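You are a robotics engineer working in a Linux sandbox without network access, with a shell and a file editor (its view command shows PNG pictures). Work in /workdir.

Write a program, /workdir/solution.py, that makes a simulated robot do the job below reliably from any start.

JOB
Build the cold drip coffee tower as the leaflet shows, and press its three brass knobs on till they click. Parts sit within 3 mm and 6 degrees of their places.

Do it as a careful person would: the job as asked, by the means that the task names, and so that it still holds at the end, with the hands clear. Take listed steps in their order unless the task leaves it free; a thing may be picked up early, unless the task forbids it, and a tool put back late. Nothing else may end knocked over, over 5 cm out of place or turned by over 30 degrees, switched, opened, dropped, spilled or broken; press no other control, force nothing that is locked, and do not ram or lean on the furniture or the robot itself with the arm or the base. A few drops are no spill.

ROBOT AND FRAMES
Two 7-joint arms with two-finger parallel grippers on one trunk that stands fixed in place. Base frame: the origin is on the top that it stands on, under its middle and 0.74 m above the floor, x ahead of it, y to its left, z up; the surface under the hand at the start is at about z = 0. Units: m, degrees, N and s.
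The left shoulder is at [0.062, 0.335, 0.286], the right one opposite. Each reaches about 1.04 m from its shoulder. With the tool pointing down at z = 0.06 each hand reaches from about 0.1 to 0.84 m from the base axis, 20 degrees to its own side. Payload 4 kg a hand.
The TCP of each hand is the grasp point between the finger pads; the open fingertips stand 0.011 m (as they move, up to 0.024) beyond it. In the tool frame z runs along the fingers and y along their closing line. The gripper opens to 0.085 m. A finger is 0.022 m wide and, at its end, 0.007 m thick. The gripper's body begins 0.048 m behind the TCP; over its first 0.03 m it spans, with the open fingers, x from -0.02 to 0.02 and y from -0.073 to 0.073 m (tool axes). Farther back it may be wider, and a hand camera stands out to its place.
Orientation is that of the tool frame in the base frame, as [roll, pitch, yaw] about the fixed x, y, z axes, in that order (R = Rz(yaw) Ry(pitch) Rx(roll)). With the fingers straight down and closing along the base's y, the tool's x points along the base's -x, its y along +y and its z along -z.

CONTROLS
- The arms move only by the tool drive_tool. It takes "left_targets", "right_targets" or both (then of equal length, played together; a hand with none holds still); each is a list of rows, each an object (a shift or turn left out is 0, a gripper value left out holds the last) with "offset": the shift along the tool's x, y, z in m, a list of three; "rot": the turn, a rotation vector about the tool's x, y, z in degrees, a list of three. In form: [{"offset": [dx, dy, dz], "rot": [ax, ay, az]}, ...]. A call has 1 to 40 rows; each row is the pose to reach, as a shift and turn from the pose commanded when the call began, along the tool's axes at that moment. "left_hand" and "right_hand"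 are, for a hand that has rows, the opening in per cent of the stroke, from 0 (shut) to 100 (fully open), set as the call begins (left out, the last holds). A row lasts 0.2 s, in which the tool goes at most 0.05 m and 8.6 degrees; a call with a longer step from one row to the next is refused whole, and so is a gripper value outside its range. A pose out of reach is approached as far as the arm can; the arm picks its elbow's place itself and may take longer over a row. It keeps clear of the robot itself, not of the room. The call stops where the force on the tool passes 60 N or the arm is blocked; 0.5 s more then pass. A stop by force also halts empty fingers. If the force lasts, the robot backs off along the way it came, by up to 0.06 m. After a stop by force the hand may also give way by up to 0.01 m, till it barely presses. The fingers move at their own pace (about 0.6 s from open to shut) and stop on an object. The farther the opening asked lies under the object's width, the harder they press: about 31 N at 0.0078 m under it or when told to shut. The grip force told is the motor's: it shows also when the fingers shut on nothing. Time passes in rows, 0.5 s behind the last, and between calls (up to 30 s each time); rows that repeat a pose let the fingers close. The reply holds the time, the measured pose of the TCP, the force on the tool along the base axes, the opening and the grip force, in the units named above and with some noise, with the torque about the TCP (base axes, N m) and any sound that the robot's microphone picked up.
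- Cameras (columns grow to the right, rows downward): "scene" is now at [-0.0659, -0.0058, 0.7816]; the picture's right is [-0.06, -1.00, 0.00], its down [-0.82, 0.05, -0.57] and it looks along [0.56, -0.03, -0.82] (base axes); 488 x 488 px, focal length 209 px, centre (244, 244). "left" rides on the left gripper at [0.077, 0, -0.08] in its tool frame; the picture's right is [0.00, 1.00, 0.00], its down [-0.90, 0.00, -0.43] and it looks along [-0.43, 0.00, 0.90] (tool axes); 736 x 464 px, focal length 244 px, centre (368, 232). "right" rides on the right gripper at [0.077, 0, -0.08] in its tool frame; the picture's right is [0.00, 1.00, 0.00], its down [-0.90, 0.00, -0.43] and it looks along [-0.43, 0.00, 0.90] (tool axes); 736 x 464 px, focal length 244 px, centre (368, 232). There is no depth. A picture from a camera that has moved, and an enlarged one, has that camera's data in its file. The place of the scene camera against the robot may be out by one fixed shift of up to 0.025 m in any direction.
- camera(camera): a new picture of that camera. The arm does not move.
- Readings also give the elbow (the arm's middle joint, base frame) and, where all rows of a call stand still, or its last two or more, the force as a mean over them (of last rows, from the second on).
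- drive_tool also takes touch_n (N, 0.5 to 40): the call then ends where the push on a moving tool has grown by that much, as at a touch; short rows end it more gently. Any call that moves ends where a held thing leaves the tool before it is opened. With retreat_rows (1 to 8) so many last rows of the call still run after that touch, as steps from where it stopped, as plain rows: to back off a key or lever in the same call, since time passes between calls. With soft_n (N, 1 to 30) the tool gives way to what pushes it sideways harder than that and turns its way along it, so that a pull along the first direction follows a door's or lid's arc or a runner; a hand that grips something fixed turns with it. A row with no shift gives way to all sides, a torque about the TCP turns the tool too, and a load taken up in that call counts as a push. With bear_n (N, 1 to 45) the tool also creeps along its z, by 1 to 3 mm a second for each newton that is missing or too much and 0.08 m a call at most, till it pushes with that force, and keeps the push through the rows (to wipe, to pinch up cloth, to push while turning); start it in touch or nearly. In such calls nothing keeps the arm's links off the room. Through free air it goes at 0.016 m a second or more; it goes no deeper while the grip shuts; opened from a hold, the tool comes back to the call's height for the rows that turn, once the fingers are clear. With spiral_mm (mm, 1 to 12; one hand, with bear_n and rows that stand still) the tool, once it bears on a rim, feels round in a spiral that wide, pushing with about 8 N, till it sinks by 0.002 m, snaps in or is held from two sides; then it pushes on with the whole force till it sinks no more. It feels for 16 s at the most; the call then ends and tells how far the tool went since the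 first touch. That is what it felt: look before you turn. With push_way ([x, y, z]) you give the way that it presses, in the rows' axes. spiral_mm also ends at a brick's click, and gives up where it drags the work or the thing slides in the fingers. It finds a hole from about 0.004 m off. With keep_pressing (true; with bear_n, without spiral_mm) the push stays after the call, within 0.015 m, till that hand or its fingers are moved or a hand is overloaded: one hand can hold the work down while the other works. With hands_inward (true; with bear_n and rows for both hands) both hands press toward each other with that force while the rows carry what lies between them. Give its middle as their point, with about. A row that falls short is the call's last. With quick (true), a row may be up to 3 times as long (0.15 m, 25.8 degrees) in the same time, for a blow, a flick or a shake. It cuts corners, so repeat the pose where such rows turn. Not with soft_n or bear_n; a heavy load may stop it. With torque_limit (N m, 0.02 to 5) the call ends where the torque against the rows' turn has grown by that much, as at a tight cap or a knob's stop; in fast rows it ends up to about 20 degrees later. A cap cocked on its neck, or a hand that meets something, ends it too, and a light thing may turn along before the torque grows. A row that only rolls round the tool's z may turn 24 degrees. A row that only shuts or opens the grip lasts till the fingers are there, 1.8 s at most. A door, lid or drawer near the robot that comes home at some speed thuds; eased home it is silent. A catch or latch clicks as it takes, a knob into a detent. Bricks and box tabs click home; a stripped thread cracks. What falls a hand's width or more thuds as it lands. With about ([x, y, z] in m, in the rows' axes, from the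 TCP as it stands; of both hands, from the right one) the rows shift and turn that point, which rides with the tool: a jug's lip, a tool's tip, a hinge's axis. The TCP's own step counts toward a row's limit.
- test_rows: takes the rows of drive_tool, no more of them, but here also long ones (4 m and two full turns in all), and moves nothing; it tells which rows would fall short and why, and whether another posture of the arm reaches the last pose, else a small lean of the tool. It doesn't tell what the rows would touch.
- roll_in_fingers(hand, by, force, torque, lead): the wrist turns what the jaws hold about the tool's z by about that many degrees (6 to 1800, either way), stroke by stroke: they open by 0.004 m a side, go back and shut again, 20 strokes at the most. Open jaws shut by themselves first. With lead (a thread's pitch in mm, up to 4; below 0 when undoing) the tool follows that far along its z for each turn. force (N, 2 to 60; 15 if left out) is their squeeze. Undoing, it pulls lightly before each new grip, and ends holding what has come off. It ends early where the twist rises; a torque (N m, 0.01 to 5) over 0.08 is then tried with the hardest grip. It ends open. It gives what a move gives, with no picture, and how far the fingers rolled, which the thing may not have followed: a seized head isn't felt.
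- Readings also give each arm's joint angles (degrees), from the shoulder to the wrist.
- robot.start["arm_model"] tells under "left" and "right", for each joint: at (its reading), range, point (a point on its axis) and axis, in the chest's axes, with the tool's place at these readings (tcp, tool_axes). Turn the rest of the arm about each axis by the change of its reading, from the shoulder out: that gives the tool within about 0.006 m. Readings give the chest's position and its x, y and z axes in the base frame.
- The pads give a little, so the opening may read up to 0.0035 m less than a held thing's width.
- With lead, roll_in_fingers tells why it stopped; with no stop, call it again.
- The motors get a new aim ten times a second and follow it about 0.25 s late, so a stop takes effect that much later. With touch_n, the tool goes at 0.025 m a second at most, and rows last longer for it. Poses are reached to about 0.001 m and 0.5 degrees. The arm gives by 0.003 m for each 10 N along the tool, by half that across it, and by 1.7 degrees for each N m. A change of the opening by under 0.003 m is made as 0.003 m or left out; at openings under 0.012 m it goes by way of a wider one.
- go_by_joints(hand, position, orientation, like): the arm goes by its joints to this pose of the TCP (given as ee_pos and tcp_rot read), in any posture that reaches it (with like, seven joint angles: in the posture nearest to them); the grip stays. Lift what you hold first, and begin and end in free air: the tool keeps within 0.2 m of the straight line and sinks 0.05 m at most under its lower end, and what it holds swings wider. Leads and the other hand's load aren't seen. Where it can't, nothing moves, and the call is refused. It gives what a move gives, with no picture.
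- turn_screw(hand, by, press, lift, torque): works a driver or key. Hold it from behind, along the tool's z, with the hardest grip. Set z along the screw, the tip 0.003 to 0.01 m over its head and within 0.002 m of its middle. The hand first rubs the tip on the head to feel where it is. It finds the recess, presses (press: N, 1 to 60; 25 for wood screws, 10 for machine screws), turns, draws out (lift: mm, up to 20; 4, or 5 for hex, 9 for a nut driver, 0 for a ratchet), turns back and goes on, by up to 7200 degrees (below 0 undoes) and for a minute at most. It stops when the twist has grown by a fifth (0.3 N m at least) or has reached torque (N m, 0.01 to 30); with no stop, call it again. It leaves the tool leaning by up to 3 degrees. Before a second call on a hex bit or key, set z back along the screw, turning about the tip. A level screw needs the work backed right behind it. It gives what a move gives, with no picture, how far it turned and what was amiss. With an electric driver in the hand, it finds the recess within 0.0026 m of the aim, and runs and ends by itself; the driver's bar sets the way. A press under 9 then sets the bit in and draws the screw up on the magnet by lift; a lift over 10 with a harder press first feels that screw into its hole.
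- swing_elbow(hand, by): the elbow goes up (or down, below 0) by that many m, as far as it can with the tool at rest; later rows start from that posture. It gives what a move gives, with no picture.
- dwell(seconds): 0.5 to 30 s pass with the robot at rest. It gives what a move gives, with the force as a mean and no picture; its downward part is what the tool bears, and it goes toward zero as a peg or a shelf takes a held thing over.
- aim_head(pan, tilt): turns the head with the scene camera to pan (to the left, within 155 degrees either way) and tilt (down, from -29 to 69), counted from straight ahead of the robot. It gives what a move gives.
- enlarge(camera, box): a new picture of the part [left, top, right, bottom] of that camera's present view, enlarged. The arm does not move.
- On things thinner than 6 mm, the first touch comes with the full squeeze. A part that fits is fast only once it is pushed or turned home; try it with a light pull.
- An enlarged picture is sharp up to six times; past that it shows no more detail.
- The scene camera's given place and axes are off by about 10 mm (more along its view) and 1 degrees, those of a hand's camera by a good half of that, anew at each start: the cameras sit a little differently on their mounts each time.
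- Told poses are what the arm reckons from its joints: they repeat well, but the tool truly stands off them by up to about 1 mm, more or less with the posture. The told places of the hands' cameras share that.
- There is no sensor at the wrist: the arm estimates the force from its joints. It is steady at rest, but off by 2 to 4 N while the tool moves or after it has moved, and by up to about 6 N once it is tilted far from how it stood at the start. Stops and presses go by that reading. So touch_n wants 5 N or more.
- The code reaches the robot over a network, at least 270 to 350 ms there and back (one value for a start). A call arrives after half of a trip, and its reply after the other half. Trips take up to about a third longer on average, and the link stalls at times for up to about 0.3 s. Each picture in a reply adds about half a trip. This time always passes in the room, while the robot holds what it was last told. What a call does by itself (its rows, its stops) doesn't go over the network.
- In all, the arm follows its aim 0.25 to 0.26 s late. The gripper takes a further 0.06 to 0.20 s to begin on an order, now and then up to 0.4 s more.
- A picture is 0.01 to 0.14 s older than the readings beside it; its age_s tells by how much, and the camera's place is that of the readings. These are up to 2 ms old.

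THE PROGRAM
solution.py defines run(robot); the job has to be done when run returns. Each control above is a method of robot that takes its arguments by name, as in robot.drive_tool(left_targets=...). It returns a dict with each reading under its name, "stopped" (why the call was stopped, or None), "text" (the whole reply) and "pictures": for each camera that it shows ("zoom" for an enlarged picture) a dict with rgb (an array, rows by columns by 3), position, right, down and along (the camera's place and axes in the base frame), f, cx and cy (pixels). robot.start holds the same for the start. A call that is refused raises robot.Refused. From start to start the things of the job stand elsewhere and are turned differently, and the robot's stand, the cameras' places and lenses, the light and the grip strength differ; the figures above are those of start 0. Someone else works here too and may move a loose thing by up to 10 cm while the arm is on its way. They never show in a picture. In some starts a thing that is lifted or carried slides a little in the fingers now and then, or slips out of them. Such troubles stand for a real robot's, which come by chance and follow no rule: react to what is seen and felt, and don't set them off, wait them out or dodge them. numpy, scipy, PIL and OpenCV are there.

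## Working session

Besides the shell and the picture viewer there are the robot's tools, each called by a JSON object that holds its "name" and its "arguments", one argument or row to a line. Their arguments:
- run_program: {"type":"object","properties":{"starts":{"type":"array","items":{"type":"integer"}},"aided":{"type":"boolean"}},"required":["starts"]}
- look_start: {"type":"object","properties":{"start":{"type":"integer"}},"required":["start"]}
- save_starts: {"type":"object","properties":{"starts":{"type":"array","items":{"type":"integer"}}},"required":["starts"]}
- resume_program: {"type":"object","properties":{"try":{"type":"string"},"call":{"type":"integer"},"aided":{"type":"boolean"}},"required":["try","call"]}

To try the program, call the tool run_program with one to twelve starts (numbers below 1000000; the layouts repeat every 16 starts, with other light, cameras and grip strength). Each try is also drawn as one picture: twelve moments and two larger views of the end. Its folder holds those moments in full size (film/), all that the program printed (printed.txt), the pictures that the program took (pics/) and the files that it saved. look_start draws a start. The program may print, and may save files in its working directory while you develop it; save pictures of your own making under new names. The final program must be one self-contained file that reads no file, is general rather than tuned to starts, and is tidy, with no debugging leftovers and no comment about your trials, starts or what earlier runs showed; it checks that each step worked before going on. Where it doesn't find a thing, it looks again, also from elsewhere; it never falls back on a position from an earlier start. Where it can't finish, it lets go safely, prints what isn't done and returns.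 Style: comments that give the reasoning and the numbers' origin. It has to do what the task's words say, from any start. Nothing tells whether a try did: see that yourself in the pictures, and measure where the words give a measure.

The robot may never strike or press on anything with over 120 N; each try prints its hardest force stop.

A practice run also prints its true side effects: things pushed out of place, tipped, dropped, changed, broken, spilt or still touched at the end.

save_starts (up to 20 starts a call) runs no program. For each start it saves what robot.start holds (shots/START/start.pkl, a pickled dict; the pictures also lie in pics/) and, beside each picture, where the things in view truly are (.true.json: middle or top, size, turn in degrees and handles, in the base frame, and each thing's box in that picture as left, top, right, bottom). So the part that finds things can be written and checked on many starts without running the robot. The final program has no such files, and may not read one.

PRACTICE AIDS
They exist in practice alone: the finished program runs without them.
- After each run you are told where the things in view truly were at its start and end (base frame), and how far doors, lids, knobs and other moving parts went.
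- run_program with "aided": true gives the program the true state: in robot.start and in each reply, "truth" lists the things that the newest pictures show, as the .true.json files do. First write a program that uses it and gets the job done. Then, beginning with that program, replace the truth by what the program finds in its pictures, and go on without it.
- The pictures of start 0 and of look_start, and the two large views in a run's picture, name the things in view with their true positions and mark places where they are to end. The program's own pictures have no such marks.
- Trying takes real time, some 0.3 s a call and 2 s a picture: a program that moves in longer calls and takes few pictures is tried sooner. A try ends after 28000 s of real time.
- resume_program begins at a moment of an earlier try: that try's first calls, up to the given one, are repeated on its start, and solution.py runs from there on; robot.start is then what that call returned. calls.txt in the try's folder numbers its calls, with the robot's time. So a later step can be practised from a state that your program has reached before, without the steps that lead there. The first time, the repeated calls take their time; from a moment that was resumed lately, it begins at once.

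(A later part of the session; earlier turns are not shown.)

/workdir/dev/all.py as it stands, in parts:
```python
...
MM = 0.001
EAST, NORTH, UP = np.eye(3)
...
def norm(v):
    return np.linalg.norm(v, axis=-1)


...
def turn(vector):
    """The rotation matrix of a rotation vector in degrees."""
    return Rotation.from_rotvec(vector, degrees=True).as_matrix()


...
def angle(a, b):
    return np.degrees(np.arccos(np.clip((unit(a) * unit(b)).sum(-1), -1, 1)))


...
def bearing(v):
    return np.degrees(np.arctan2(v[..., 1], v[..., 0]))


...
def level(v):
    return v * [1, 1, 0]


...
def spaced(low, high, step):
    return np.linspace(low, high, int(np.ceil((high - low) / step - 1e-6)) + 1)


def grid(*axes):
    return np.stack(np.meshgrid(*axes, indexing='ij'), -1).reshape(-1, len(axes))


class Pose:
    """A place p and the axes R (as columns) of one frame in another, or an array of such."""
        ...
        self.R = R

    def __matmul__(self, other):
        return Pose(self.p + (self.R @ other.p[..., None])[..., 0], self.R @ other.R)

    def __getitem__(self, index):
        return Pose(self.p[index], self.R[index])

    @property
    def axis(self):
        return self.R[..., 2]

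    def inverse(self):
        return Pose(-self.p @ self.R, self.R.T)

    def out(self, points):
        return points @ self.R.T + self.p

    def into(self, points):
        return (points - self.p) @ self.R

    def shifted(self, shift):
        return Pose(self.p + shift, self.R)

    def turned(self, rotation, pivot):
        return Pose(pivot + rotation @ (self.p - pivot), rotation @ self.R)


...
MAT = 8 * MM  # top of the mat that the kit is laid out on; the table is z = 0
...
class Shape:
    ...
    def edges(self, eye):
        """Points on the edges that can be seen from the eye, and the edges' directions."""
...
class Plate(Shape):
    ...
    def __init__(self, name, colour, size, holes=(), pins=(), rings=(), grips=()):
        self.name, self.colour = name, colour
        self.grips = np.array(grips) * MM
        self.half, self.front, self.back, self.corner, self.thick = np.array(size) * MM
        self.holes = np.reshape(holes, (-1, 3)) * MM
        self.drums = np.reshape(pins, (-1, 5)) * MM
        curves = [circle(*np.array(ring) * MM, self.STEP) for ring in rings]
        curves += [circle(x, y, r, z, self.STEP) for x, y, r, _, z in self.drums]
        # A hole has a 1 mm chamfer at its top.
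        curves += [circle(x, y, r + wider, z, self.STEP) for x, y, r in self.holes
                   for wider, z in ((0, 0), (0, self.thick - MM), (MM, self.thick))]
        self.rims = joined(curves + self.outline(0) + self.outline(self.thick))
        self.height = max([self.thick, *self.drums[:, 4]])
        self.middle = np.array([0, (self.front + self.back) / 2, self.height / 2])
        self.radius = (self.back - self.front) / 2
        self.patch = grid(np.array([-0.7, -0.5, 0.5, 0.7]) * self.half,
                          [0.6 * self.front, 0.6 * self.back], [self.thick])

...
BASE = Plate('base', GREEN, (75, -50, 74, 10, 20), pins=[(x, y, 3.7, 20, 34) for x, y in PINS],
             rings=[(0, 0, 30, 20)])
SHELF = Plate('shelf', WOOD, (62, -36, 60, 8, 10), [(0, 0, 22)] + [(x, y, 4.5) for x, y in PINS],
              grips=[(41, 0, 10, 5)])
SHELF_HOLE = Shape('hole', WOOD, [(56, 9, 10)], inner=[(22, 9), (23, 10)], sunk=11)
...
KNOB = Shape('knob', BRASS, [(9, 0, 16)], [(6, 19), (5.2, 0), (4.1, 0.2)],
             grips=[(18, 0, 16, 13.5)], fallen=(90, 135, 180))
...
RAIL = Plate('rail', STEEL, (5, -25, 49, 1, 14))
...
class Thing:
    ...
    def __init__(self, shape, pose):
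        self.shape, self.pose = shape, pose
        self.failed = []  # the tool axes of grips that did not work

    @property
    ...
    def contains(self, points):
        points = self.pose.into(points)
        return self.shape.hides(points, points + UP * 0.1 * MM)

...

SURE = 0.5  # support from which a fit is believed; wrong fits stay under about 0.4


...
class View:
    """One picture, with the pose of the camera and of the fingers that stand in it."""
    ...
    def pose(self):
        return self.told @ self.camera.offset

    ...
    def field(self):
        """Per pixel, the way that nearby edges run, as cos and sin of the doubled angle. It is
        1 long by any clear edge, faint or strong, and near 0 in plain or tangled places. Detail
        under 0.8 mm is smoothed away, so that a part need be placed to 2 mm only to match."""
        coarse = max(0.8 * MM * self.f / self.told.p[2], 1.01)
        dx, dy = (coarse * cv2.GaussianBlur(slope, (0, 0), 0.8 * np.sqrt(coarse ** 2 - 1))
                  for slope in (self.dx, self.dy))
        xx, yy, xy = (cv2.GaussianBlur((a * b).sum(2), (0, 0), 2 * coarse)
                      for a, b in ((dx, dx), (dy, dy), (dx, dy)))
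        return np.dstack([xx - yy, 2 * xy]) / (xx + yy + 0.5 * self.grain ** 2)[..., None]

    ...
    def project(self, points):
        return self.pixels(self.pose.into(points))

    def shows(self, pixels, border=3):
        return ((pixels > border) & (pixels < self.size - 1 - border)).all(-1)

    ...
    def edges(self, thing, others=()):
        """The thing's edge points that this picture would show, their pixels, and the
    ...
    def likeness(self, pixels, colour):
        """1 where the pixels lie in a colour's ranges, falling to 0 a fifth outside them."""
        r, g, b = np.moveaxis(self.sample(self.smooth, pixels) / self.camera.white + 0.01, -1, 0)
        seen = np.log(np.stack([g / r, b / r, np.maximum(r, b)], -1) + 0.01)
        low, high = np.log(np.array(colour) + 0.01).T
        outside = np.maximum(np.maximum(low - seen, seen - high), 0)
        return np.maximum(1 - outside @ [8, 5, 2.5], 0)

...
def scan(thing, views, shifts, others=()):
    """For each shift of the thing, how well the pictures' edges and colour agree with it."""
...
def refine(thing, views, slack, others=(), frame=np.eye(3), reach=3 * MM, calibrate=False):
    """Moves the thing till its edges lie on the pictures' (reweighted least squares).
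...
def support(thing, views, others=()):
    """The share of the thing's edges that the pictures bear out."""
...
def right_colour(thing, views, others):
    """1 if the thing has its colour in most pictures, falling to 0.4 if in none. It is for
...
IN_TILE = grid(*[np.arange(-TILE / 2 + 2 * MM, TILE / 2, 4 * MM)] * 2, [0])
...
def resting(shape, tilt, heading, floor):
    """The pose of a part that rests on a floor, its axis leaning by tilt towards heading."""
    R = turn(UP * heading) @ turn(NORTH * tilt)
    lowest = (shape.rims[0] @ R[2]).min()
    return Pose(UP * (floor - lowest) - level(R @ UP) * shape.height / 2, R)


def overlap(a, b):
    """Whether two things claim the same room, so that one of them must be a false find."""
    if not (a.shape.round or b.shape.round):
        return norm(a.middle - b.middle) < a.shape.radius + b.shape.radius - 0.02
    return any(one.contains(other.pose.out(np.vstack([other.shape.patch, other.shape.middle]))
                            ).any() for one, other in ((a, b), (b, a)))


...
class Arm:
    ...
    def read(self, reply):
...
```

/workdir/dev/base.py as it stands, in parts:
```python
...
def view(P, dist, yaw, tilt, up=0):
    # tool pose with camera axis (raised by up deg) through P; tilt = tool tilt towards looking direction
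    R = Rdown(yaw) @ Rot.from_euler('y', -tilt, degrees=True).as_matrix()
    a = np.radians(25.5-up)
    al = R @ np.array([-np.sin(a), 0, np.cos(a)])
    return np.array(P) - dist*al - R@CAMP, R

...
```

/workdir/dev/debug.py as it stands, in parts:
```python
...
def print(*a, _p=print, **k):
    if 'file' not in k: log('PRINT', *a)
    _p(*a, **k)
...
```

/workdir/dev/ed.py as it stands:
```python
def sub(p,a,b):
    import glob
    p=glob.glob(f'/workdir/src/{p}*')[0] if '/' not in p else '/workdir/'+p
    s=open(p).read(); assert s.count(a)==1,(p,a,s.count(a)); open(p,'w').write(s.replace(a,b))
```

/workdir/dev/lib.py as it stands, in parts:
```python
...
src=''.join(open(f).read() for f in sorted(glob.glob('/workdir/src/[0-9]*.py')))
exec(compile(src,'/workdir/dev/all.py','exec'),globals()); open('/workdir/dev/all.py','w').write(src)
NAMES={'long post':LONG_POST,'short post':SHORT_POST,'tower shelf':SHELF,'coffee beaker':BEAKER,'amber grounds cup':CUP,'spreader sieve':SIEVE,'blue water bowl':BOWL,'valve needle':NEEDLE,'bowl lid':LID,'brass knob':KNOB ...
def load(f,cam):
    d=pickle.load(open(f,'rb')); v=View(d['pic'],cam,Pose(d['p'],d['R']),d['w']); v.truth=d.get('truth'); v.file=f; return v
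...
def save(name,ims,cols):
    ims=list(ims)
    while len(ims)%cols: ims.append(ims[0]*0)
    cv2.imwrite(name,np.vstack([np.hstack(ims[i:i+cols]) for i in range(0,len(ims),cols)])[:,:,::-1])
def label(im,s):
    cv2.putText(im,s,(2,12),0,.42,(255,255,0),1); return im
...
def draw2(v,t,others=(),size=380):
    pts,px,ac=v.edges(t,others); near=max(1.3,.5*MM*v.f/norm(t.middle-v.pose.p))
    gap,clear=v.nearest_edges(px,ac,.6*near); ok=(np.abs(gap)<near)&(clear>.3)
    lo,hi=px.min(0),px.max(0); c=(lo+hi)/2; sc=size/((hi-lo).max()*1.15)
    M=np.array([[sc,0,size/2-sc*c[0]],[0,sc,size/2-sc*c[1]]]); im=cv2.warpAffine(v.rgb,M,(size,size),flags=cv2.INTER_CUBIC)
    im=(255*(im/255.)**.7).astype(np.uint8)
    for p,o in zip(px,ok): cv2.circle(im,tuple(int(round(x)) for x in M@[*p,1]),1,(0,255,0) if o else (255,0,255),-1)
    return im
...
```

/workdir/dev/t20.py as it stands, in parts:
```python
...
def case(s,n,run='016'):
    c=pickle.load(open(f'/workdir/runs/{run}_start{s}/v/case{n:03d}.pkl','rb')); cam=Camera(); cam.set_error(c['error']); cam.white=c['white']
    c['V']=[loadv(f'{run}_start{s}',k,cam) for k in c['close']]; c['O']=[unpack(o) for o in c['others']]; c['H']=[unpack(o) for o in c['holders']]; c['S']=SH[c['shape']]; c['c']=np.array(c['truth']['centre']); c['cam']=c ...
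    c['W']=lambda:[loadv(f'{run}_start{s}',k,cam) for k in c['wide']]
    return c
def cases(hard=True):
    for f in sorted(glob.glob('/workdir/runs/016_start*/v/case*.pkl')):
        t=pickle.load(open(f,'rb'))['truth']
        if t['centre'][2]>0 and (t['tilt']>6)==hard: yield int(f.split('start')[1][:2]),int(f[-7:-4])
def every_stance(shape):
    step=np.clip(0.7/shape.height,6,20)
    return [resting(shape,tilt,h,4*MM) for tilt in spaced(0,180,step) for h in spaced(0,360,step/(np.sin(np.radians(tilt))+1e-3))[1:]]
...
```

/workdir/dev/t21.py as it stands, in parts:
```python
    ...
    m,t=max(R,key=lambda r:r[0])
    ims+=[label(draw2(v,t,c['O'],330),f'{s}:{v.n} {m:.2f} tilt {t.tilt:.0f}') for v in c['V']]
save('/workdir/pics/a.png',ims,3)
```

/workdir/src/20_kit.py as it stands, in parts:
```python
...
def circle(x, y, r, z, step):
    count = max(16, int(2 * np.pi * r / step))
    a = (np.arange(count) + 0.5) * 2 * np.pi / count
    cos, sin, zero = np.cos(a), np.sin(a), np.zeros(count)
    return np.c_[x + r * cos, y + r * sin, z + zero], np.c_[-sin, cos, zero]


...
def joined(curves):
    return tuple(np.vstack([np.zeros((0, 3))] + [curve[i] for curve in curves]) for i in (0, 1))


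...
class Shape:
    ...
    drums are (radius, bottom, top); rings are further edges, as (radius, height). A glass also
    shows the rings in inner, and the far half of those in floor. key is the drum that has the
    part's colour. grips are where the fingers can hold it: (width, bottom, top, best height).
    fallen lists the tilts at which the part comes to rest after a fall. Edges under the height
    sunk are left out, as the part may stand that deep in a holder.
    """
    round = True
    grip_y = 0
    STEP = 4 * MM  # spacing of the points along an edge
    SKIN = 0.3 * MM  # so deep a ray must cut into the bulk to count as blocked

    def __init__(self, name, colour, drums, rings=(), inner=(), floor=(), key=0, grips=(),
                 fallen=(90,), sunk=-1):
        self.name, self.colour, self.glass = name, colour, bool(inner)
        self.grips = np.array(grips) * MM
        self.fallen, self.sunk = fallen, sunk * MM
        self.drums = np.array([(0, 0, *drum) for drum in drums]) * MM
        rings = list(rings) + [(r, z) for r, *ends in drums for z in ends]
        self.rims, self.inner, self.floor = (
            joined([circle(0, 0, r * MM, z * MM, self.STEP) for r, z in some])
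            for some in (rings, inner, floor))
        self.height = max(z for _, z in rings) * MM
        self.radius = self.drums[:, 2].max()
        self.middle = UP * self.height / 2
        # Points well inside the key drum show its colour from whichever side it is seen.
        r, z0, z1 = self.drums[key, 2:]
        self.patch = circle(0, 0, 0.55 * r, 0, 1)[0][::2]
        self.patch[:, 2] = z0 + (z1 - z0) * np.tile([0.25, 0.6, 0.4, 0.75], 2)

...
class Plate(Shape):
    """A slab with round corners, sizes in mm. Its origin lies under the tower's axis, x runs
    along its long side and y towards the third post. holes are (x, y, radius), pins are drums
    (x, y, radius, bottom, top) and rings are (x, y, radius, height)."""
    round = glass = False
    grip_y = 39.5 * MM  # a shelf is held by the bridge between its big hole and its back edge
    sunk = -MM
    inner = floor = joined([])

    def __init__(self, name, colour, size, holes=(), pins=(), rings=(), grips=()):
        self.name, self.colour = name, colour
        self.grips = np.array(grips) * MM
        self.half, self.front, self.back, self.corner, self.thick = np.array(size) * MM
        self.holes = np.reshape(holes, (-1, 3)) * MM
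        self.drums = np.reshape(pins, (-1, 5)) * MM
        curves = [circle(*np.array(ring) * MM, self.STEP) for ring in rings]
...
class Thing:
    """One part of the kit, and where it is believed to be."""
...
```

View /workdir/pics/a.png

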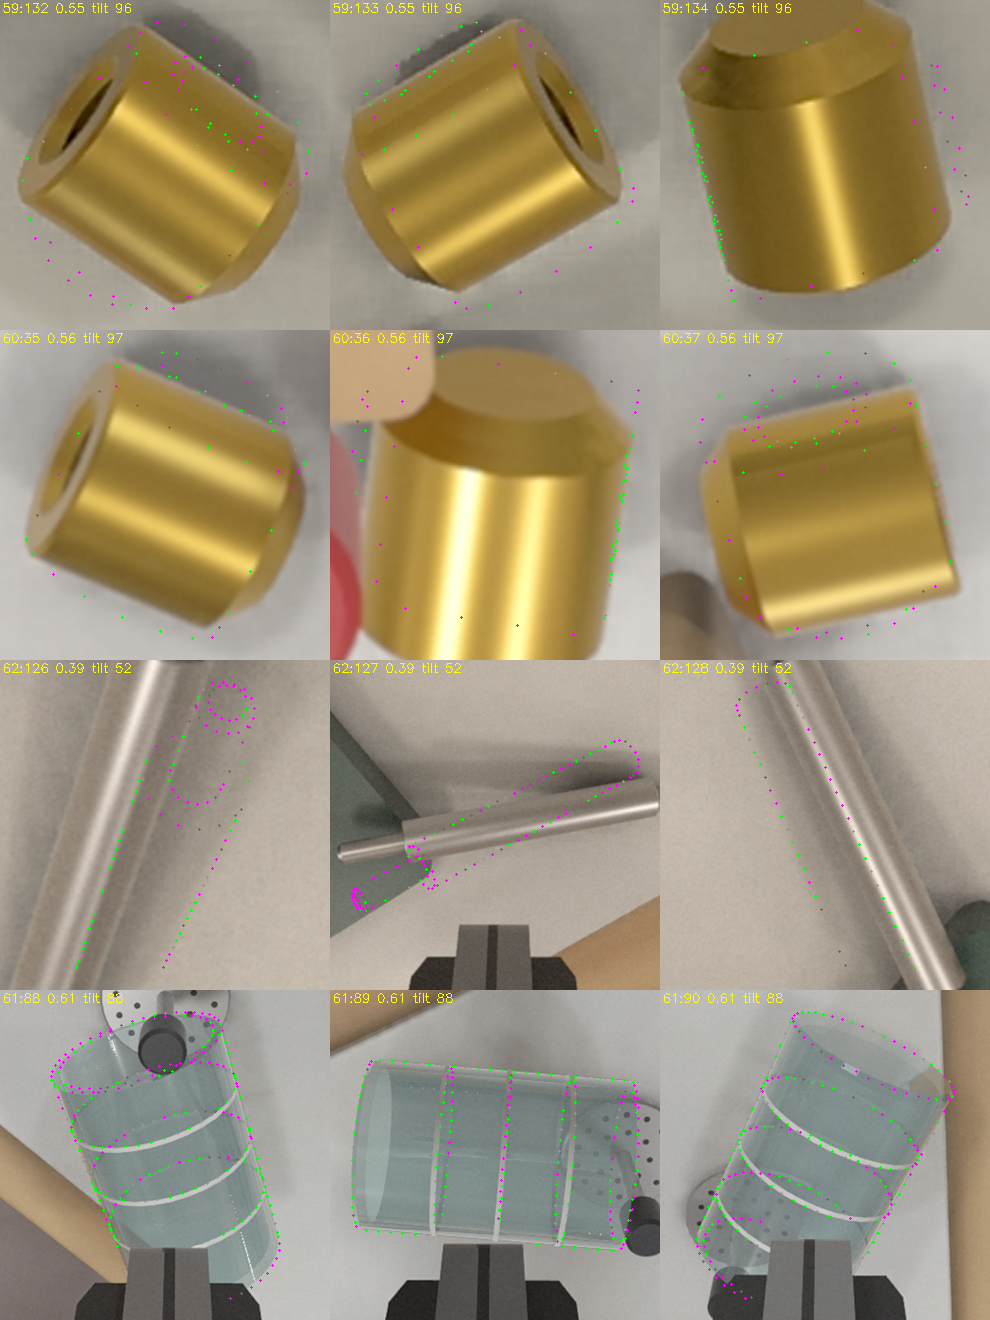

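```bash
cd /workdir; cat > /tmp/e3.py <<'E'
import sys; sys.path.insert(0,'/workdir/dev')
from ed import sub
sub('20',"""        self.rims, self.inner, self.floor = (
            joined([circle(0, 0, r * MM, z * MM, self.STEP) for r, z in some])
            for some in (rings, inner, floor))
        self.height = max(z for _, z in rings) * MM
        self.radius = self.drums[:, 2].max()
""","""        self.height = max(z for _, z in rings) * MM
        self.radius = self.drums[:, 2].max()
        self.step = np.clip(self.radius / 5, 1.5 * MM, 4 * MM)  # between the points of an edge
        self.rims, self.inner, self.floor = (
            joined([circle(0, 0, r * MM, z * MM, self.step) for r, z in some])
            for some in (rings, inner, floor))
""")
sub('20',"    STEP = 4 * MM  # spacing of the points along an edge\n","")
sub('20',"    sunk = -MM\n","    sunk, step = -MM, 4 * MM\n")
s=open('/workdir/src/20_kit.py').read().replace('self.STEP','self.step'); open('/workdir/src/20_kit.py','w').write(s)
E
python3 /tmp/e3.py; cd dev; OMP_NUM_THREADS=1 python3 t20.py | grep -v -E "cup|bowl|beaker"; OMP_NUM_THREADS=1 python3 - <<'E'
from t20 import *
c=case(62,126); S=c['S']; sc=[]
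for st in every_stance(S):
    if 60<angle(st.axis,UP)<100:
        for dz in (0,.008):
            p=st.shifted(level(c['c'])+UP*dz); s=scan(Thing(S,p),c['V'],IN_TILE); k=np.argmax(s); sc.append((s[k],dz,Thing(S,p.shifted(IN_TILE[k]))))
sc.sort(key=lambda x:-x[0])
for s,dz,t in sc[:8]:
    o=[x.shape.name for x in c['O'] if overlap(t,x)]; print(round(s,2),dz,(t.middle-c['c'])*1e3,t.tilt,bearing(t.pose.axis),o,end=' ')
    refine(t,c['V'],[.01,.01,.01,15,15,15],c['O'],reach=4*MM); print(support(t,c['V'],c['O']),right_colour(t,c['V'],c['O']),(t.middle-c['c'])*1e3,t.tilt)
E
```

```text
55 112 sieve 106 294 3.5s 6.6s 0.76+(0,105) 0.34-(2,149) 0.32-(3,107) 0.32-(1,147) 0.30-(5,132) 0.30-(4,142) 0.30-(6,113)
57 119 long post 8 1165 25.7s 6.6s 0.83+(2,8) 0.83+(1,8) 0.82+(0,8) 0.71-(2,172) 0.70-(1,172) 0.70-(0,172) 0.43-(5,172)
58 112 sieve 106 294 2.5s 5.1s 0.66+(0,105) 0.45-(1,107) 0.36-(2,127) 0.36-(4,106) 0.33-(5,157) 0.32-(3,126) 0.29-(6,140)
59 56 knob 90 108 1.1s 2.1s 0.68-(0,77) 0.68-(1,77) 0.64-(1,103) 0.64-(0,103) 0.45-(2,18) 0.41-(2,162) 0.23-(3,113)
59 66 knob 90 108 1.3s 0.0s 
59 80 short post 90 993 8.7s 5.7s 0.76+(3,90) 0.76+(6,90) 0.76+(0,90) 0.76+(1,90) 0.67-(4,90) 0.67-(2,90) 0.61-(7,89)
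59 132 knob 90 108 1.2s 2.9s 0.53+(0,96) 0.52-(1,79) 0.51+(1,97) 0.51-(2,97) 0.50-(0,73) 0.49-(2,73) 0.31-(4,109)
60 35 knob 90 108 1.2s 3.2s 0.54+(1,97) 0.51-(1,70) 0.50-(2,58) 0.48-(2,117) 0.45-(4,66) 0.44-(0,98) 0.42-(0,86)
62 70 short post 8 993 10.2s 5.9s 0.92+(0,8) 0.92+(2,8) 0.92+(1,8) 0.90-(0,172) 0.89-(2,172) 0.89-(1,172) 0.54-(5,4)
62 87 long post 9 1165 20.9s 4.6s 0.83+(1,9) 0.83+(2,9) 0.82+(0,9) 0.67-(1,171) 0.67-(0,171) 0.65-(2,171) 0.40-(5,180)
62 119 knob 180 108 1.1s 4.0s 0.87+(0,179) 0.86+(1,179) 0.85+(2,179) 0.81-(2,1) 0.81-(0,1) 0.81-(1,1) 0.38-(3,129)
62 126 long post 78 1165 20.6s 6.2s 0.55-(3,77) 0.50-(1,104) 0.44-(1,70) 0.44-(2,71) 0.44-(4,57) 0.43-(0,122) 0.41-(3,96)
62 133 knob 180 108 1.1s 3.1s 0.86+(1,178) 0.86+(2,178) 0.85+(0,178) 0.82-(2,2) 0.81-(1,1) 0.80-(0,2) 0.35-(4,118)
63 77 sieve 22 294 2.7s 4.3s 0.76+(0,22) 0.76+(1,22) 0.75+(3,22) 0.32-(4,66) 0.31-(7,46) 0.30-(2,48) 0.29-(5,27)
0.52 0.008 [ 6.   -2.   15.69] 66.00000000005102 98.18181818181819 [] 0.4252982296887179 1 [ 6.78 -1.45 11.71] 68.41051315316398
0.52 0.008 [ 6.   -2.   21.14] 60.00000000006615 101.88679245283019 [] 0.4019190066213308 1 [ 6.56 -1.5  18.16] 65.21523062349021
0.51 0 [2.   2.   7.69] 66.00000000005102 98.18181818181819 [] 0.4849317714496794 1 [ 2.37 -0.69  4.52] 67.73782199058205
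0.51 0 [6.   2.   7.69] 66.00000000005102 104.72727272727273 [] 0.3583341602774061 1 [ 5.98 -0.29  9.37] 69.81315822447874
0.5 0 [  6.    -2.   -10.55] 84.00000000001205 108.0 [] 0.39555002266421 1 [ 6.18 -2.31 -3.09] 81.16238050429472
0.5 0 [ 2.   -2.   13.14] 60.00000000006615 101.88679245283019 [] 0.36772828020854115 1 [ 3.46 -2.05 11.01] 63.059365402426835
0.5 0.008 [2.   2.   3.78] 78.00000000002436 109.83050847457626 [] 0.3200034255523103 1 [3.63 0.13 4.56] 81.47894702882597
0.49 0.008 [ 6.   -2.   15.69] 66.00000000005102 104.72727272727273 [] 0.3887041499072156 1 [ 7.   -1.09 13.44] 73.0404150414472
```

```bash
cd /workdir/dev; cat > t22.py <<'E'
from t20 import *
ims=[]
for s,n in ((59,132),(60,35),(59,56),(62,126)):
    c=case(s,n); S=c['S']; R=[]
    for h in range(0,360,15 if S is KNOB else 4):
        p=resting(S,c['truth']['tilt'],h,0); t=Thing(S,p); t.pose=p.shifted(c['c']-t.middle)
        sc=scan(t,c['V'],np.zeros((1,3)))[0]
        if S is not KNOB and sc<.2: continue
        refine(t,c['V'],[.001,.001,.001,2,2,8],c['O'],reach=2*MM); refine(t,c['V'],[.002,.002,.002,4,4,4],c['O'],reach=1*MM)
        R.append((support(t,c['V'],c['O']),sc,h,t))
    R.sort(key=lambda r:-r[0]); print(s,n,[(round(m,2),round(sc,2),h) for m,sc,h,t in R[:6]],'max scan',max(r[1:3] for r in R))
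    m,_,_,t=R[0]; print((t.middle-c['c'])*1e3,t.tilt,scan(t,c['V'],np.zeros((1,3))))
    ims+=[label(draw2(v,t,c['O'],330),f'{s}:{v.n} {m:.2f} tilt {t.tilt:.0f}') if len(v.edges(t,c['O'])[0])>2 else np.zeros((330,330,3),np.uint8) for v in c['V']]
save('/workdir/pics/a.png',ims,3)
E
OMP_NUM_THREADS=1 python3 t22.py
```

```text
59 132 [(np.float64(0.75), np.float64(0.36), 180), (np.float64(0.75), np.float64(0.26), 195), (np.float64(0.74), np.float64(0.22), 150), (np.float64(0.74), np.float64(0.32), 165), (np.float64(0.57), np.float64(0.23), 15), (np.float64(0.56), np.float64(0.25), 0)] max scan (np.float64(0.49296373692786216), 270)
[-0.46  0.72 -0.33] 89.87825979516765 [0.35]
60 35 [(np.float64(0.78), np.float64(0.24), 60), (np.float64(0.78), np.float64(0.35), 45), (np.float64(0.77), np.float64(0.33), 30), (np.float64(0.77), np.float64(0.21), 15), (np.float64(0.64), np.float64(0.17), 240), (np.float64(0.64), np.float64(0.21), 225)] max scan (np.float64(0.38504949026102003), 300)
[-0.04  0.62  0.85] 87.81806099060807 [0.35]
59 56 [(np.float64(0.78), np.float64(0.16), 225), (np.float64(0.78), np.float64(0.15), 210), (np.float64(0.78), np.float64(0.13), 195), (np.float64(0.77), np.float64(0.07), 180), (np.float64(0.69), np.float64(0.07), 30), (np.float64(0.68), np.float64(0.05), 15)] max scan (np.float64(0.21560012087794422), 285)
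[ 0.3   0.57 -0.41] 90.79055681053438 [0.17]
62 126 [(np.float64(0.71), np.float64(0.48), 108), (np.float64(0.71), np.float64(0.49), 104), (np.float64(0.42), np.float64(0.33), 292), (np.float64(0.42), np.float64(0.3), 296), (np.float64(0.4), np.float64(0.44), 100), (np.float64(0.4), np.float64(0.37), 280)] max scan (np.float64(0.4892471651226546), 104)
[-0.27 -0.14 -0.02] 78.17329163929547 [0.5]
```

View /workdir/pics/a.png

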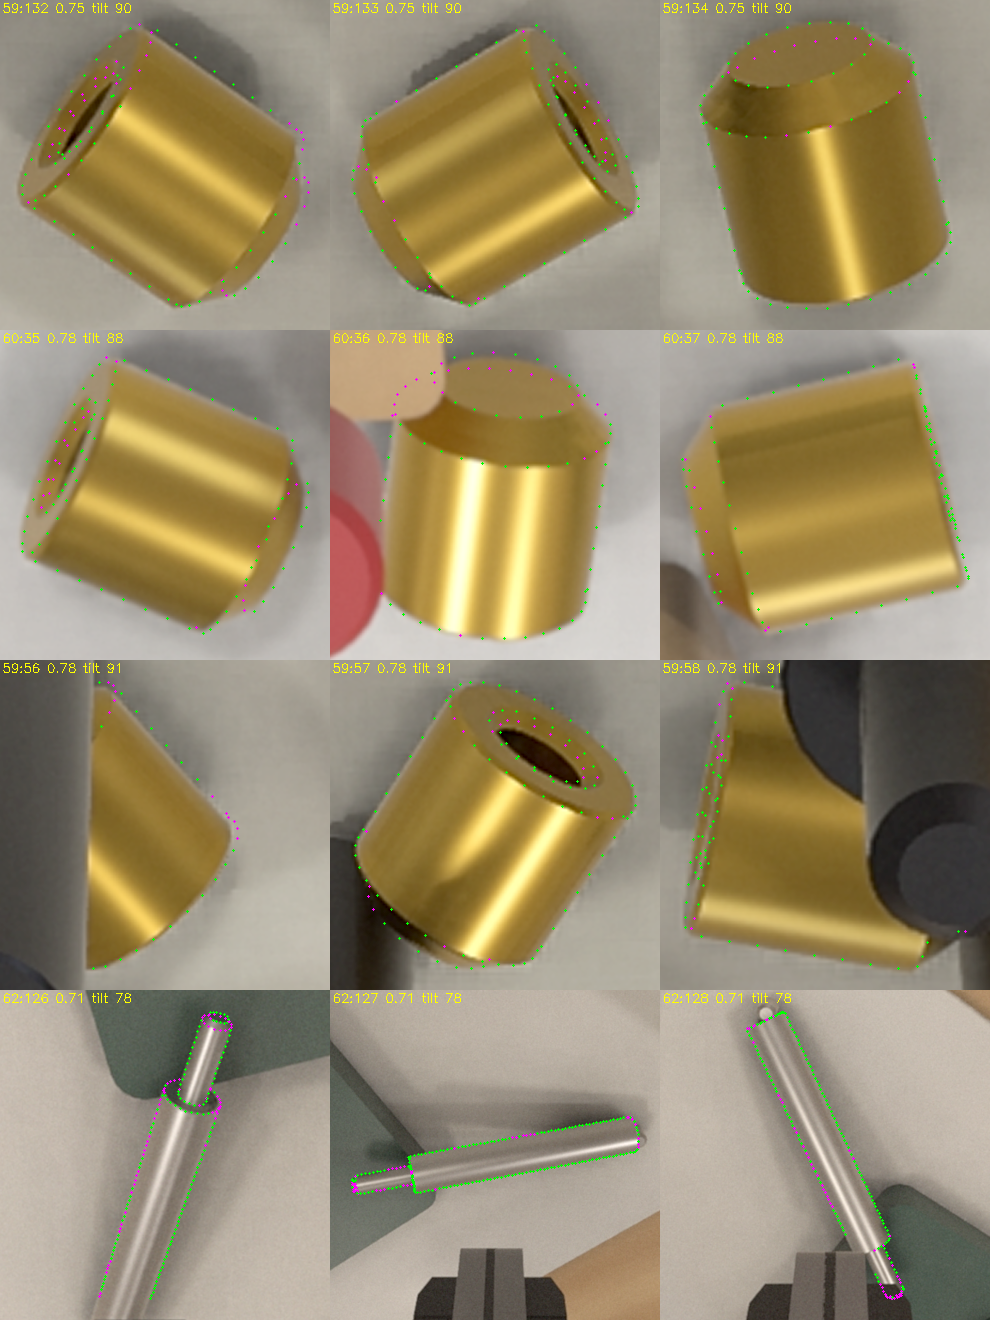

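```bash
cd /workdir/dev; cat > t23.py <<'E'
from t20 import *
# true poses of the hard cases
out={}
for s,n in cases():
    if (s,n)==(59,66): continue
    c=case(s,n); S=c['S']; R=[]
    if not S.round: continue
    for h in range(0,360,15 if S is KNOB else 6):
        p=resting(S,c['truth']['tilt'],h,0); t=Thing(S,p); t.pose=p.shifted(c['c']-t.middle)
        R.append((support(t,c['V'],c['O']),t))
    R.sort(key=lambda r:-r[0]); Q=[]
    for _,t in R[:8]:
        refine(t,c['V'],[.001,.001,.001,2,2,6],c['O'],reach=3*MM); refine(t,c['V'],[.002,.002,.002,4,4,4],c['O'],reach=1*MM); Q.append((support(t,c['V'],c['O']),t))
    m,t=max(Q,key=lambda r:r[0]); out[s,n]=(t.pose.p,t.pose.R); print(s,n,S.name,round(m,2),(t.middle-c['c'])*1e3,round(t.tilt),c['truth']['tilt'])
pickle.dump(out,open('true016.pkl','wb'))
E
OMP_NUM_THREADS=1 python3 t23.py
cat > t24.py <<'E'
from t20 import *
T=pickle.load(open('true016.pkl','rb'))
G=lambda a,s: cv2.GaussianBlur(a,(0,0),s)
def tensor(dx,dy): return [(a*b).sum(2) for a,b in ((dx,dx),(dy,dy),(dx,dy))]
def f_old(v): return View.field.func(v)
def f_band(v,s=2.5,k=.5):
    c=max(.8*MM*v.f/v.told.p[2],1)
    xx,yy,xy=(G(a,2*c)*c for a in tensor(v.dx-G(v.dx,s),v.dy-G(v.dy,s)))
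    return np.dstack([xx-yy,2*xy])/(xx+yy+k*v.grain**2)[...,None]
def f_first(v,s=2.5,k=1):
    c=max(.8*MM*v.f/v.told.p[2],1)
    xx,yy,xy=tensor(v.dx-G(v.dx,s),v.dy-G(v.dy,s))
    F=G(np.dstack([xx-yy,2*xy])/(xx+yy+k*v.grain**2)[...,None],2*c)*c*1.5
    return F/np.maximum(norm(F),1)[...,None]
def f_log(v,s=2.5,k=1):
    c=max(.8*MM*v.f/v.told.p[2],1); w=(100/(v.smooth.mean(2)+25))[...,None]
    xx,yy,xy=tensor((v.dx-G(v.dx,s))*w,(v.dy-G(v.dy,s))*w)
    F=G(np.dstack([xx-yy,2*xy])/(xx+yy+k*v.grain**2)[...,None],2*c)*c*1.5
    return F/np.maximum(norm(F),1)[...,None]
V=dict(old=f_old,band=f_band,band15=lambda v:f_band(v,1.5),first=f_first,first15=lambda v:f_first(v,1.5),first15k4=lambda v:f_first(v,1.5,4),first25k4=lambda v:f_first(v,2.5,4))
sh=grid(*[spaced(-.012,.012,.003)]*2,[0])+[.0013,.0009,0]
for (s,n),(p,R) in T.items():
    c=case(s,n); S=c['S']; true=Thing(S,Pose(p,R))
    if S.name not in sys.argv[1].split(','): continue
    st=[x for x in every_stance(S) if S is KNOB or abs(np.cos(np.radians(angle(x.axis,true.pose.axis))))>.85]; line_=''
    for name,f in V.items():
        for v in c['V']: v.field=f(v).astype(np.float32)
        L=[]
        for x in st:
            x=x.shifted(level(c['c'])); sc=scan(Thing(S,x),c['V'],sh,c['O']); k=np.argmax(sc); t=Thing(S,x.shifted(sh[k]))
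            L.append((sc[k],min(a:=angle(x.axis,true.pose.axis),180-a)<(22 if S is KNOB else 7) and norm(level(t.middle-true.middle))<.004))
        L.sort(reverse=True); r=next((i for i,l in enumerate(L) if l[1]),-1)
        line_+=f" | {name} #{r} {L[r][0]:.2f}/{max(l[0] for l in L if not l[1]):.2f}"
    print(s,n,S.name,line_,flush=True)
E
(OMP_NUM_THREADS=1 python3 t24.py "knob,sieve,cup,bowl,beaker" > /tmp/a.txt & OMP_NUM_THREADS=1 python3 t24.py "long post,short post" > /tmp/b.txt; wait; cat /tmp/a.txt /tmp/b.txt)
```

```text
52 21 cup 0.71 [-0.21  0.01  0.69] 90 90
54 21 beaker 0.7 [-1.17 -0.05  0.58] 55 55
55 49 bowl 0.67 [ 0.4  -0.32  0.75] 90 90
55 112 sieve 0.76 [ 0.65 -0.02  0.42] 105 106
57 42 bowl 0.75 [ 0.16 -0.73  0.49] 90 90
57 119 long post 0.83 [ 0.26 -0.68  0.63] 8 8
57 122 beaker 0.62 [-0.01 -0.58 -1.1 ] 90 90
58 112 sieve 0.68 [-0.17  1.16  0.82] 105 106
59 56 knob 0.78 [ 0.29  0.57 -0.4 ] 91 90
59 80 short post 0.75 [ 0.85  0.83 -0.4 ] 90 90
59 132 knob 0.75 [-0.46  0.72 -0.33] 90 90
60 35 knob 0.78 [-0.03  0.62  0.84] 88 90
61 88 beaker 0.61 [ 0.28 -0.71  1.39] 88 88
62 70 short post 0.92 [-0.74 -0.17  0.12] 8 8
62 87 long post 0.83 [-0.2   0.1   0.02] 9 9
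62 119 knob 0.88 [-0.84  0.14 -0.26] 179 180
62 126 long post 0.72 [-0.27 -0.14 -0.02] 78 78
62 133 knob 0.87 [-0.78 -0.09 -0.6 ] 178 180
63 77 sieve 0.77 [-0.37  0.29 -0.13] 22 22
52 21 cup  | old #0 0.39/0.31 | band #0 0.35/0.27 | band15 #0 0.32/0.26 | first #0 0.36/0.30 | first15 #0 0.32/0.29 | first15k4 #0 0.25/0.23 | first25k4 #0 0.31/0.27
54 21 beaker  | old #0 0.32/0.31 | band #0 0.29/0.28 | band15 #0 0.25/0.25 | first #0 0.36/0.35 | first15 #3 0.27/0.29 | first15k4 #4 0.17/0.21 | first25k4 #3 0.24/0.27
55 49 bowl  | old #0 0.35/0.31 | band #0 0.30/0.24 | band15 #0 0.27/0.21 | first #0 0.33/0.29 | first15 #0 0.31/0.25 | first15k4 #0 0.20/0.17 | first25k4 #0 0.28/0.22
55 112 sieve  | old #0 0.43/0.31 | band #0 0.37/0.26 | band15 #0 0.32/0.23 | first #0 0.43/0.32 | first15 #0 0.37/0.28 | first15k4 #0 0.24/0.20 | first25k4 #0 0.33/0.26
57 42 bowl  | old #0 0.46/0.37 | band #0 0.40/0.32 | band15 #0 0.37/0.30 | first #0 0.46/0.35 | first15 #0 0.43/0.31 | first15k4 #0 0.33/0.23 | first25k4 #0 0.39/0.28
57 122 beaker  | old #0 0.38/0.36 | band #0 0.35/0.34 | band15 #1 0.32/0.32 | first #0 0.39/0.39 | first15 #1 0.36/0.36 | first15k4 #2 0.27/0.29 | first25k4 #1 0.32/0.32
58 112 sieve  | old #0 0.45/0.31 | band #0 0.41/0.29 | band15 #0 0.37/0.26 | first #0 0.48/0.37 | first15 #0 0.42/0.32 | first15k4 #0 0.30/0.24 | first25k4 #0 0.38/0.31
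59 56 knob  | old #37 0.29/0.52 | band #1 0.44/0.48 | band15 #1 0.45/0.47 | first #2 0.51/0.63 | first15 #1 0.54/0.59 | first15k4 #0 0.50/0.45 | first25k4 #1 0.52/0.57
59 132 knob  | old #30 0.32/0.48 | band #0 0.47/0.43 | band15 #0 0.48/0.43 | first #0 0.58/0.50 | first15 #0 0.58/0.48 | first15k4 #0 0.51/0.42 | first25k4 #0 0.54/0.47
60 35 knob  | old #25 0.30/0.46 | band #1 0.39/0.42 | band15 #0 0.39/0.39 | first #2 0.46/0.49 | first15 #0 0.47/0.46 | first15k4 #0 0.42/0.39 | first25k4 #1 0.44/0.46
61 88 beaker  | old #0 0.39/0.35 | band #0 0.36/0.31 | band15 #0 0.34/0.28 | first #0 0.44/0.34 | first15 #0 0.41/0.30 | first15k4 #0 0.32/0.24 | first25k4 #0 0.38/0.28
62 119 knob  | old #0 0.57/0.46 | band #0 0.40/0.36 | band15 #0 0.37/0.33 | first #0 0.56/0.49 | first15 #0 0.48/0.44 | first15k4 #0 0.39/0.37 | first25k4 #0 0.47/0.43
62 133 knob  | old #0 0.55/0.45 | band #0 0.44/0.36 | band15 #0 0.41/0.34 | first #0 0.56/0.50 | first15 #0 0.51/0.46 | first15k4 #0 0.43/0.38 | first25k4 #0 0.50/0.44
63 77 sieve  | old #0 0.43/0.41 | band #0 0.37/0.35 | band15 #0 0.35/0.32 | first #1 0.42/0.43 | first15 #0 0.37/0.37 | first15k4 #1 0.28/0.28 | first25k4 #1 0.34/0.35
57 119 long post  | old #0 0.72/0.58 | band #0 0.59/0.45 | band15 #0 0.53/0.41 | first #0 0.63/0.45 | first15 #0 0.56/0.38 | first15k4 #0 0.37/0.26 | first25k4 #0 0.48/0.35
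59 80 short post  | old #0 0.59/0.49 | band #0 0.55/0.44 | band15 #0 0.53/0.41 | first #0 0.62/0.46 | first15 #0 0.59/0.42 | first15k4 #0 0.51/0.32 | first25k4 #0 0.60/0.42
62 70 short post  | old #0 0.78/0.63 | band #0 0.67/0.52 | band15 #0 0.60/0.47 | first #0 0.75/0.55 | first15 #0 0.62/0.48 | first15k4 #0 0.44/0.36 | first25k4 #0 0.61/0.47
62 87 long post  | old #0 0.69/0.58 | band #0 0.49/0.43 | band15 #0 0.40/0.36 | first #0 0.51/0.45 | first15 #0 0.40/0.37 | first15k4 #0 0.23/0.21 | first25k4 #0 0.37/0.33
62 126 long post  | old #55 0.48/0.73 | band #7 0.43/0.49 | band15 #5 0.36/0.41 | first #8 0.48/0.56 | first15 #9 0.38/0.46 | first15k4 #37 0.23/0.35 | first25k4 #10 0.36/0.46
```

```bash
cd /workdir; cat > src/45_search.py <<'E'

# ----------------------------------------------------------------------------------- searching

TILE = 0.064  # within such a square a part looks much the same from a camera 0.3 m away
IN_TILE = grid(*[np.arange(-TILE / 2 + 2 * MM, TILE / 2, 4 * MM)] * 2, [0])
LOW = MAT / 2  # a floor that is near enough to both the mat and the table


def tiles(centre, reach):
    """The middles of the tiles that cover a disc on the table."""
    side = np.arange(-np.ceil(reach / TILE), np.ceil(reach / TILE) + 1) * TILE
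    spots = grid(side, side, [0])
    return level(centre) + spots[norm(spots) <= reach]


def resting(shape, tilt, heading, floor):
    """The pose of a part that rests on a floor, its axis leaning by tilt towards heading."""
    R = turn(UP * heading) @ turn(NORTH * tilt)
    lowest = (shape.rims[0] @ R[2]).min()
    return Pose(UP * (floor - lowest) - level(R @ UP) * shape.height / 2, R)


def stances(shape, tilts, step, floor):
    """The poses of a round part at these tilts, with its axis in directions step apart."""
    return [resting(shape, tilt, heading, floor) for tilt in tilts
            for heading in spaced(0, 360, step / (np.sin(np.radians(tilt)) + 1e-3))[1:]]


def overlap(a, b):
    """Whether two things claim the same room, so that one of them must be a false find."""
    if not (a.shape.round or b.shape.round):
        return norm(a.middle - b.middle) < a.shape.radius + b.shape.radius - 0.02
    return any(one.contains(other.pose.out(np.vstack([other.shape.patch, other.shape.middle]))
                            ).any() for one, other in ((a, b), (b, a)))


def colour_near(shape, views, pose):
    """A quick test for a tile: whether most pictures show the part's colour anywhere in it."""
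    reach = TILE / 2 + shape.height / 2
    side = spaced(-reach, reach, 4 * MM)
    points = pose.out(shape.patch).mean(0) + grid(side, side, [0])
    votes = [(view.likeness(pixels[None], shape.colour) > 0.7).sum() >= 3 for view in views
             for pixels in [view.project(points)] if view.shows(pixels).mean() > 0.3]
    return 2 * sum(votes) >= len(votes) > 0


def leads(shape, views, spots, poses, others, shifts=IN_TILE, count=12, crowd=3):
    """The likeliest finds of a part, from sliding each pose about each spot. One place gets up
    to crowd of them, if they differ clearly."""
    found = []
    for spot in spots:
        if colour_near(shape, views, poses[0].shifted(level(spot))):
            for pose in (pose.shifted(level(spot)) for pose in poses):
                scores = scan(Thing(shape, pose), views, shifts)
                for _ in range(3):
                    best = np.argmax(scores)
                    found.append((scores[best], Thing(shape, pose.shifted(shifts[best]))))
                    scores[norm(shifts - shifts[best]) < 14 * MM] = 0
    chosen = []
    for score, thing in sorted(found, key=lambda lead: -lead[0]):
        if score < 0.06 or len(chosen) == count:
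            break
        near = [t for t in chosen if norm(thing.middle - t.middle) < 12 * MM]
        new = all(norm(thing.ends - t.ends).max() > 5 * MM for t in near)
        if new and len(near) < crowd and not any(overlap(thing, other) for other in others):
            chosen.append(thing)
    return chosen


def shelf_leads(views, spots, hole_poses, others):
    """The big hole is found first, as it looks the same however the shelf is turned."""
    found, near = [], grid(*[spaced(-4 * MM, 4 * MM, 2 * MM)] * 2, [0])
    for hole in leads(SHELF_HOLE, views, spots, hole_poses, [], count=8):
        if len(hole_poses) > 1:
            refine(hole, views, [0.01] * 3 + [8] * 3, reach=4 * MM)
        poses = [Pose(hole.pose.p * UP, hole.pose.R @ turn(UP * spin)) for spin in range(0, 360, 5)]
        found += leads(SHELF, views, [hole.pose.p], poses, others, near, count=2)
    return found


def floors(spots, others):
    """The heights at which a part may have come to rest, each with the spots where it may."""
    yield LOW, spots
    for other in others:
        shape = other.shape
        if other.tilt < 20 and (shape.glass or not shape.round):
            near = spots[norm(level(spots - other.middle)) < shape.radius + TILE * 0.7]
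            yield other.pose.p[2] + shape.inside, near


def standing(shape, views, spots, others):
    """Lists of leads for a part as it is laid out, the likeliest way first."""
    if shape is BASE:
        poses = [resting(BASE, 0, heading, MAT) for heading in range(0, 360, 5)]
        yield leads(BASE, views, spots, poses, others)
    elif shape is SHELF:
        for floor in MAT + RAIL.thick, LOW:
            yield shelf_leads(views, spots, [Pose(UP * floor)], others)
    else:
        upright = leads(shape, views, spots, [Pose(UP * MAT), Pose(UP * 2 * MM)], others)
        yield upright
        # Across the mat's edge a part leans by up to 22 degrees.
        places = [thing.middle for thing in upright[:8]]
        yield leads(shape, views, places, stances(shape, (9, 18), 7, 0), others)


def fallen(shape, views, spots, others):
    """Leads for a part in the ways that it comes to rest by itself."""
    found = sum(standing(shape, views, spots, others), [])
    if shape.round:
        step = np.clip(0.6 / shape.height, 5, 20)  # its ends move 5 mm a step
        for floor, near in floors(spots, others):
            poses = stances(shape, (0, *shape.fallen), step, floor)
            found += leads(shape, views, near, poses, others, crowd=2)
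    yield found


def anyhow(shape, views, spots, others):
    """Leads for a part that may lean on anything. This is slow, and meant for one place."""
    if shape is SHELF:
        yield from standing(shape, views, spots, others)
        poses = [pose for floor in (-6 * MM, 0, 6 * MM, 12 * MM, 18 * MM)
                 for pose in stances(SHELF_HOLE, (15, 30, 45, 60), 15, floor)]
        yield shelf_leads(views, spots, poses, others)
        return
    step = np.clip(0.7 / shape.height, 6, 20)
    for floor, near in floors(spots, others):
        poses = stances(shape, spaced(0, 180, step), step, floor)
        found = leads(shape, views, near, poses, others, crowd=10)
        # At a first glance the two ends of a part look alike.
        yield found + [Thing(shape, thing.pose.turned(turn(thing.pose.R[:, 0] * 180), thing.middle))
                       for thing in found]


def search(shape, views, spots, others, way=standing, wanted=1):
    """Up to wanted parts of a shape that the pictures show within half a tile of the spots and
    apart from the other things, best first, each as (support, thing)."""
    found = []
    for things in way(shape, views, spots, others):
        for thing in things:
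            for reach in (4 * MM, 2 * MM) if way is anyhow else (4 * MM,):
                refine(thing, views, [0.01, 0.01, 0.004, 8, 8, 8], others, reach=reach)
            merit = support(thing, views, others) * right_colour(thing, views, others)
            found.append((merit, thing))
        apart = []
        for merit, thing in sorted(found, key=lambda pair: -pair[0]):
            if not any(overlap(thing, other) for other in [*others, *(t for _, t in apart)]):
                apart.append((merit, thing))
        found = apart[:wanted]
        if len(found) == wanted and found[-1][0] > CERTAIN:
            break
    return found
E
cat > /tmp/e4.py <<'E'
import sys; sys.path.insert(0,'/workdir/dev')
from ed import sub
sub('20',"""        self.step = np.clip(self.radius / 5, 1.5 * MM, 4 * MM)  # between the points of an edge
""","""        self.step = min(max(self.height, 2 * self.radius) / 13, 4 * MM)  # along an edge
        self.inside = min([z for _, z in floor] or [3]) * MM  # where things in a glass would lie
""")
sub('20',"""        self.radius = (self.back - self.front) / 2
""","""        self.radius, self.inside = (self.back - self.front) / 2, self.thick
""")
sub('20',"""        self.failed = []  # the tool axes of grips that did not work
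""","")
sub('20',"""    @property
    def tilt(self):""","""    @property
    def ends(self):
        shape = self.shape
        return self.pose.out(shape.middle + np.outer((-1, 1), shape.middle if shape.round
                                                     else EAST * shape.half))

    @property
    def tilt(self):""")
sub('40','''        1 long by any clear edge, faint or strong, and near 0 in plain or tangled places. Detail
        under 0.8 mm is smoothed away, so that a part need be placed to 2 mm only to match."""
        coarse = max(0.8 * MM * self.f / self.told.p[2], 1.01)
        dx, dy = (coarse * cv2.GaussianBlur(slope, (0, 0), 0.8 * np.sqrt(coarse ** 2 - 1))
                  for slope in (self.dx, self.dy))
        xx, yy, xy = (cv2.GaussianBlur((a * b).sum(2), (0, 0), 2 * coarse)
                      for a, b in ((dx, dx), (dy, dy), (dx, dy)))
''','''        1 long within some 2 mm of a clear edge, and near 0 in plain or tangled places."""
        # Shadows and the gleam on metal are soft, and are taken out; true edges are sharp.
        dx, dy = (slope - cv2.GaussianBlur(slope, (0, 0), 2.5) for slope in (self.dx, self.dy))
        blur = max(1.6 * MM * self.f / self.told.p[2], 2)
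        xx, yy, xy = (cv2.GaussianBlur((a * b).sum(2), (0, 0), blur) * blur / 2
                      for a, b in ((dx, dx), (dy, dy), (dx, dy)))
''')
sub('40',"""SURE = 0.5  # support from which a fit is believed; wrong fits stay under about 0.4
""","""# The support from which a fit near the expected pose is believed, and that from which a find
# anywhere is. Right fits reach 0.6 to 0.9; wrong ones mostly stay under 0.4.
SURE, CERTAIN = 0.5, 0.6
""")
E
python3 /tmp/e4.py; cd dev; cat > t25.py <<'E'
from t20 import *
rng=np.random.default_rng(0); part=int(sys.argv[2])
for s,n in list(cases(sys.argv[1]=='hard'))[part::int(sys.argv[3])]:
    c=case(s,n); S=c['S']; t0=time.time(); place=c['c']+level(rng.normal(size=3))*.004
    ok=lambda t:norm(t.middle-c['c'])<.003 and abs(t.tilt-c['truth']['tilt'])<8
    F=search(S,c['V'],tiles(place,0.0),c['O'],anyhow); t1=time.time()
    W=c['W'](); G=search(S,W,tiles(c['place'],.17),c['O'],fallen,4)
    print(s,n,S.name,c['truth']['tilt'],f'close {t1-t0:.0f}s',*[f"{m:.2f}{'+' if ok(t) else '- %.0f %.0f'%(t.tilt,norm(t.middle-c['c'])*1e3)}" for m,t in F],f'| wide {time.time()-t1:.0f}s',*[f"{m:.2f}@{norm(level(t.middle-c['c']))*1e3:.0f}" for m,t in G],flush=True)
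E
export OMP_NUM_THREADS=1; (python3 t25.py hard 0 2 > /tmp/a.txt & python3 t25.py hard 1 2 > /tmp/b.txt; wait; sort /tmp/a.txt /tmp/b.txt)
```

```text
52 21 cup 90 close 13s 0.71+ | wide 14s 0.60@0 0.45@178 0.43@243 0.35@86
54 21 beaker 55 close 18s 0.69+ | wide 28s 0.35@116 0.35@145 0.34@10 0.31@192
55 112 sieve 106 close 14s 0.77+ | wide 15s 0.63@0 0.34@253 0.33@60 0.33@60
55 49 bowl 90 close 18s 0.67+ | wide 19s 0.53@0 0.34@158 0.30@149
57 119 long post 8 close 24s 0.81+ | wide 52s 0.89@1 0.47@14 0.45@27 0.45@250
57 122 beaker 90 close 26s 0.65+ | wide 52s 0.62@1 0.46@67 0.37@226 0.28@232
57 42 bowl 90 close 16s 0.75+ | wide 20s 0.64@0 0.36@98 0.29@140
58 112 sieve 106 close 15s 0.69+ | wide 15s 0.73@1 0.41@103 0.39@112 0.35@120
59 132 knob 90 close 11s 0.74+ | wide 6s 0.80@74 0.64@1 0.22@100
59 56 knob 90 close 11s 0.77+ | wide 6s 0.82@77 0.58@2
59 66 knob 90 close 2s | wide 6s 0.84@76 0.34@102 0.17@99
59 80 short post 90 close 20s 0.72+ | wide 15s 0.80@1 0.18@305 0.13@151 0.10@146
60 35 knob 90 close 10s 0.79+ | wide 6s 0.76@87 0.57@1
61 88 beaker 88 close 21s 0.62+ | wide 33s 0.53@25 0.41@40 0.28@179 0.22@77
62 119 knob 180 close 10s 0.88+ | wide 8s 0.80@1 0.57@135 0.46@50
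62 126 long post 78 close 36s 0.51- 78 5 | wide 51s 0.59@7 0.47@229 0.44@110 0.43@219
62 133 knob 180 close 12s 0.87+ | wide 8s 0.83@1 0.81@64 0.52@2 0.23@141
62 70 short post 8 close 19s 0.89+ | wide 20s 0.81@1 0.48@189 0.37@165 0.30@150
62 87 long post 9 close 29s 0.81+ | wide 50s 0.76@0 0.56@178 0.51@211 0.46@208
63 77 sieve 22 close 13s 0.77+ | wide 14s 0.81@0 0.32@34 0.31@172 0.29@177
```

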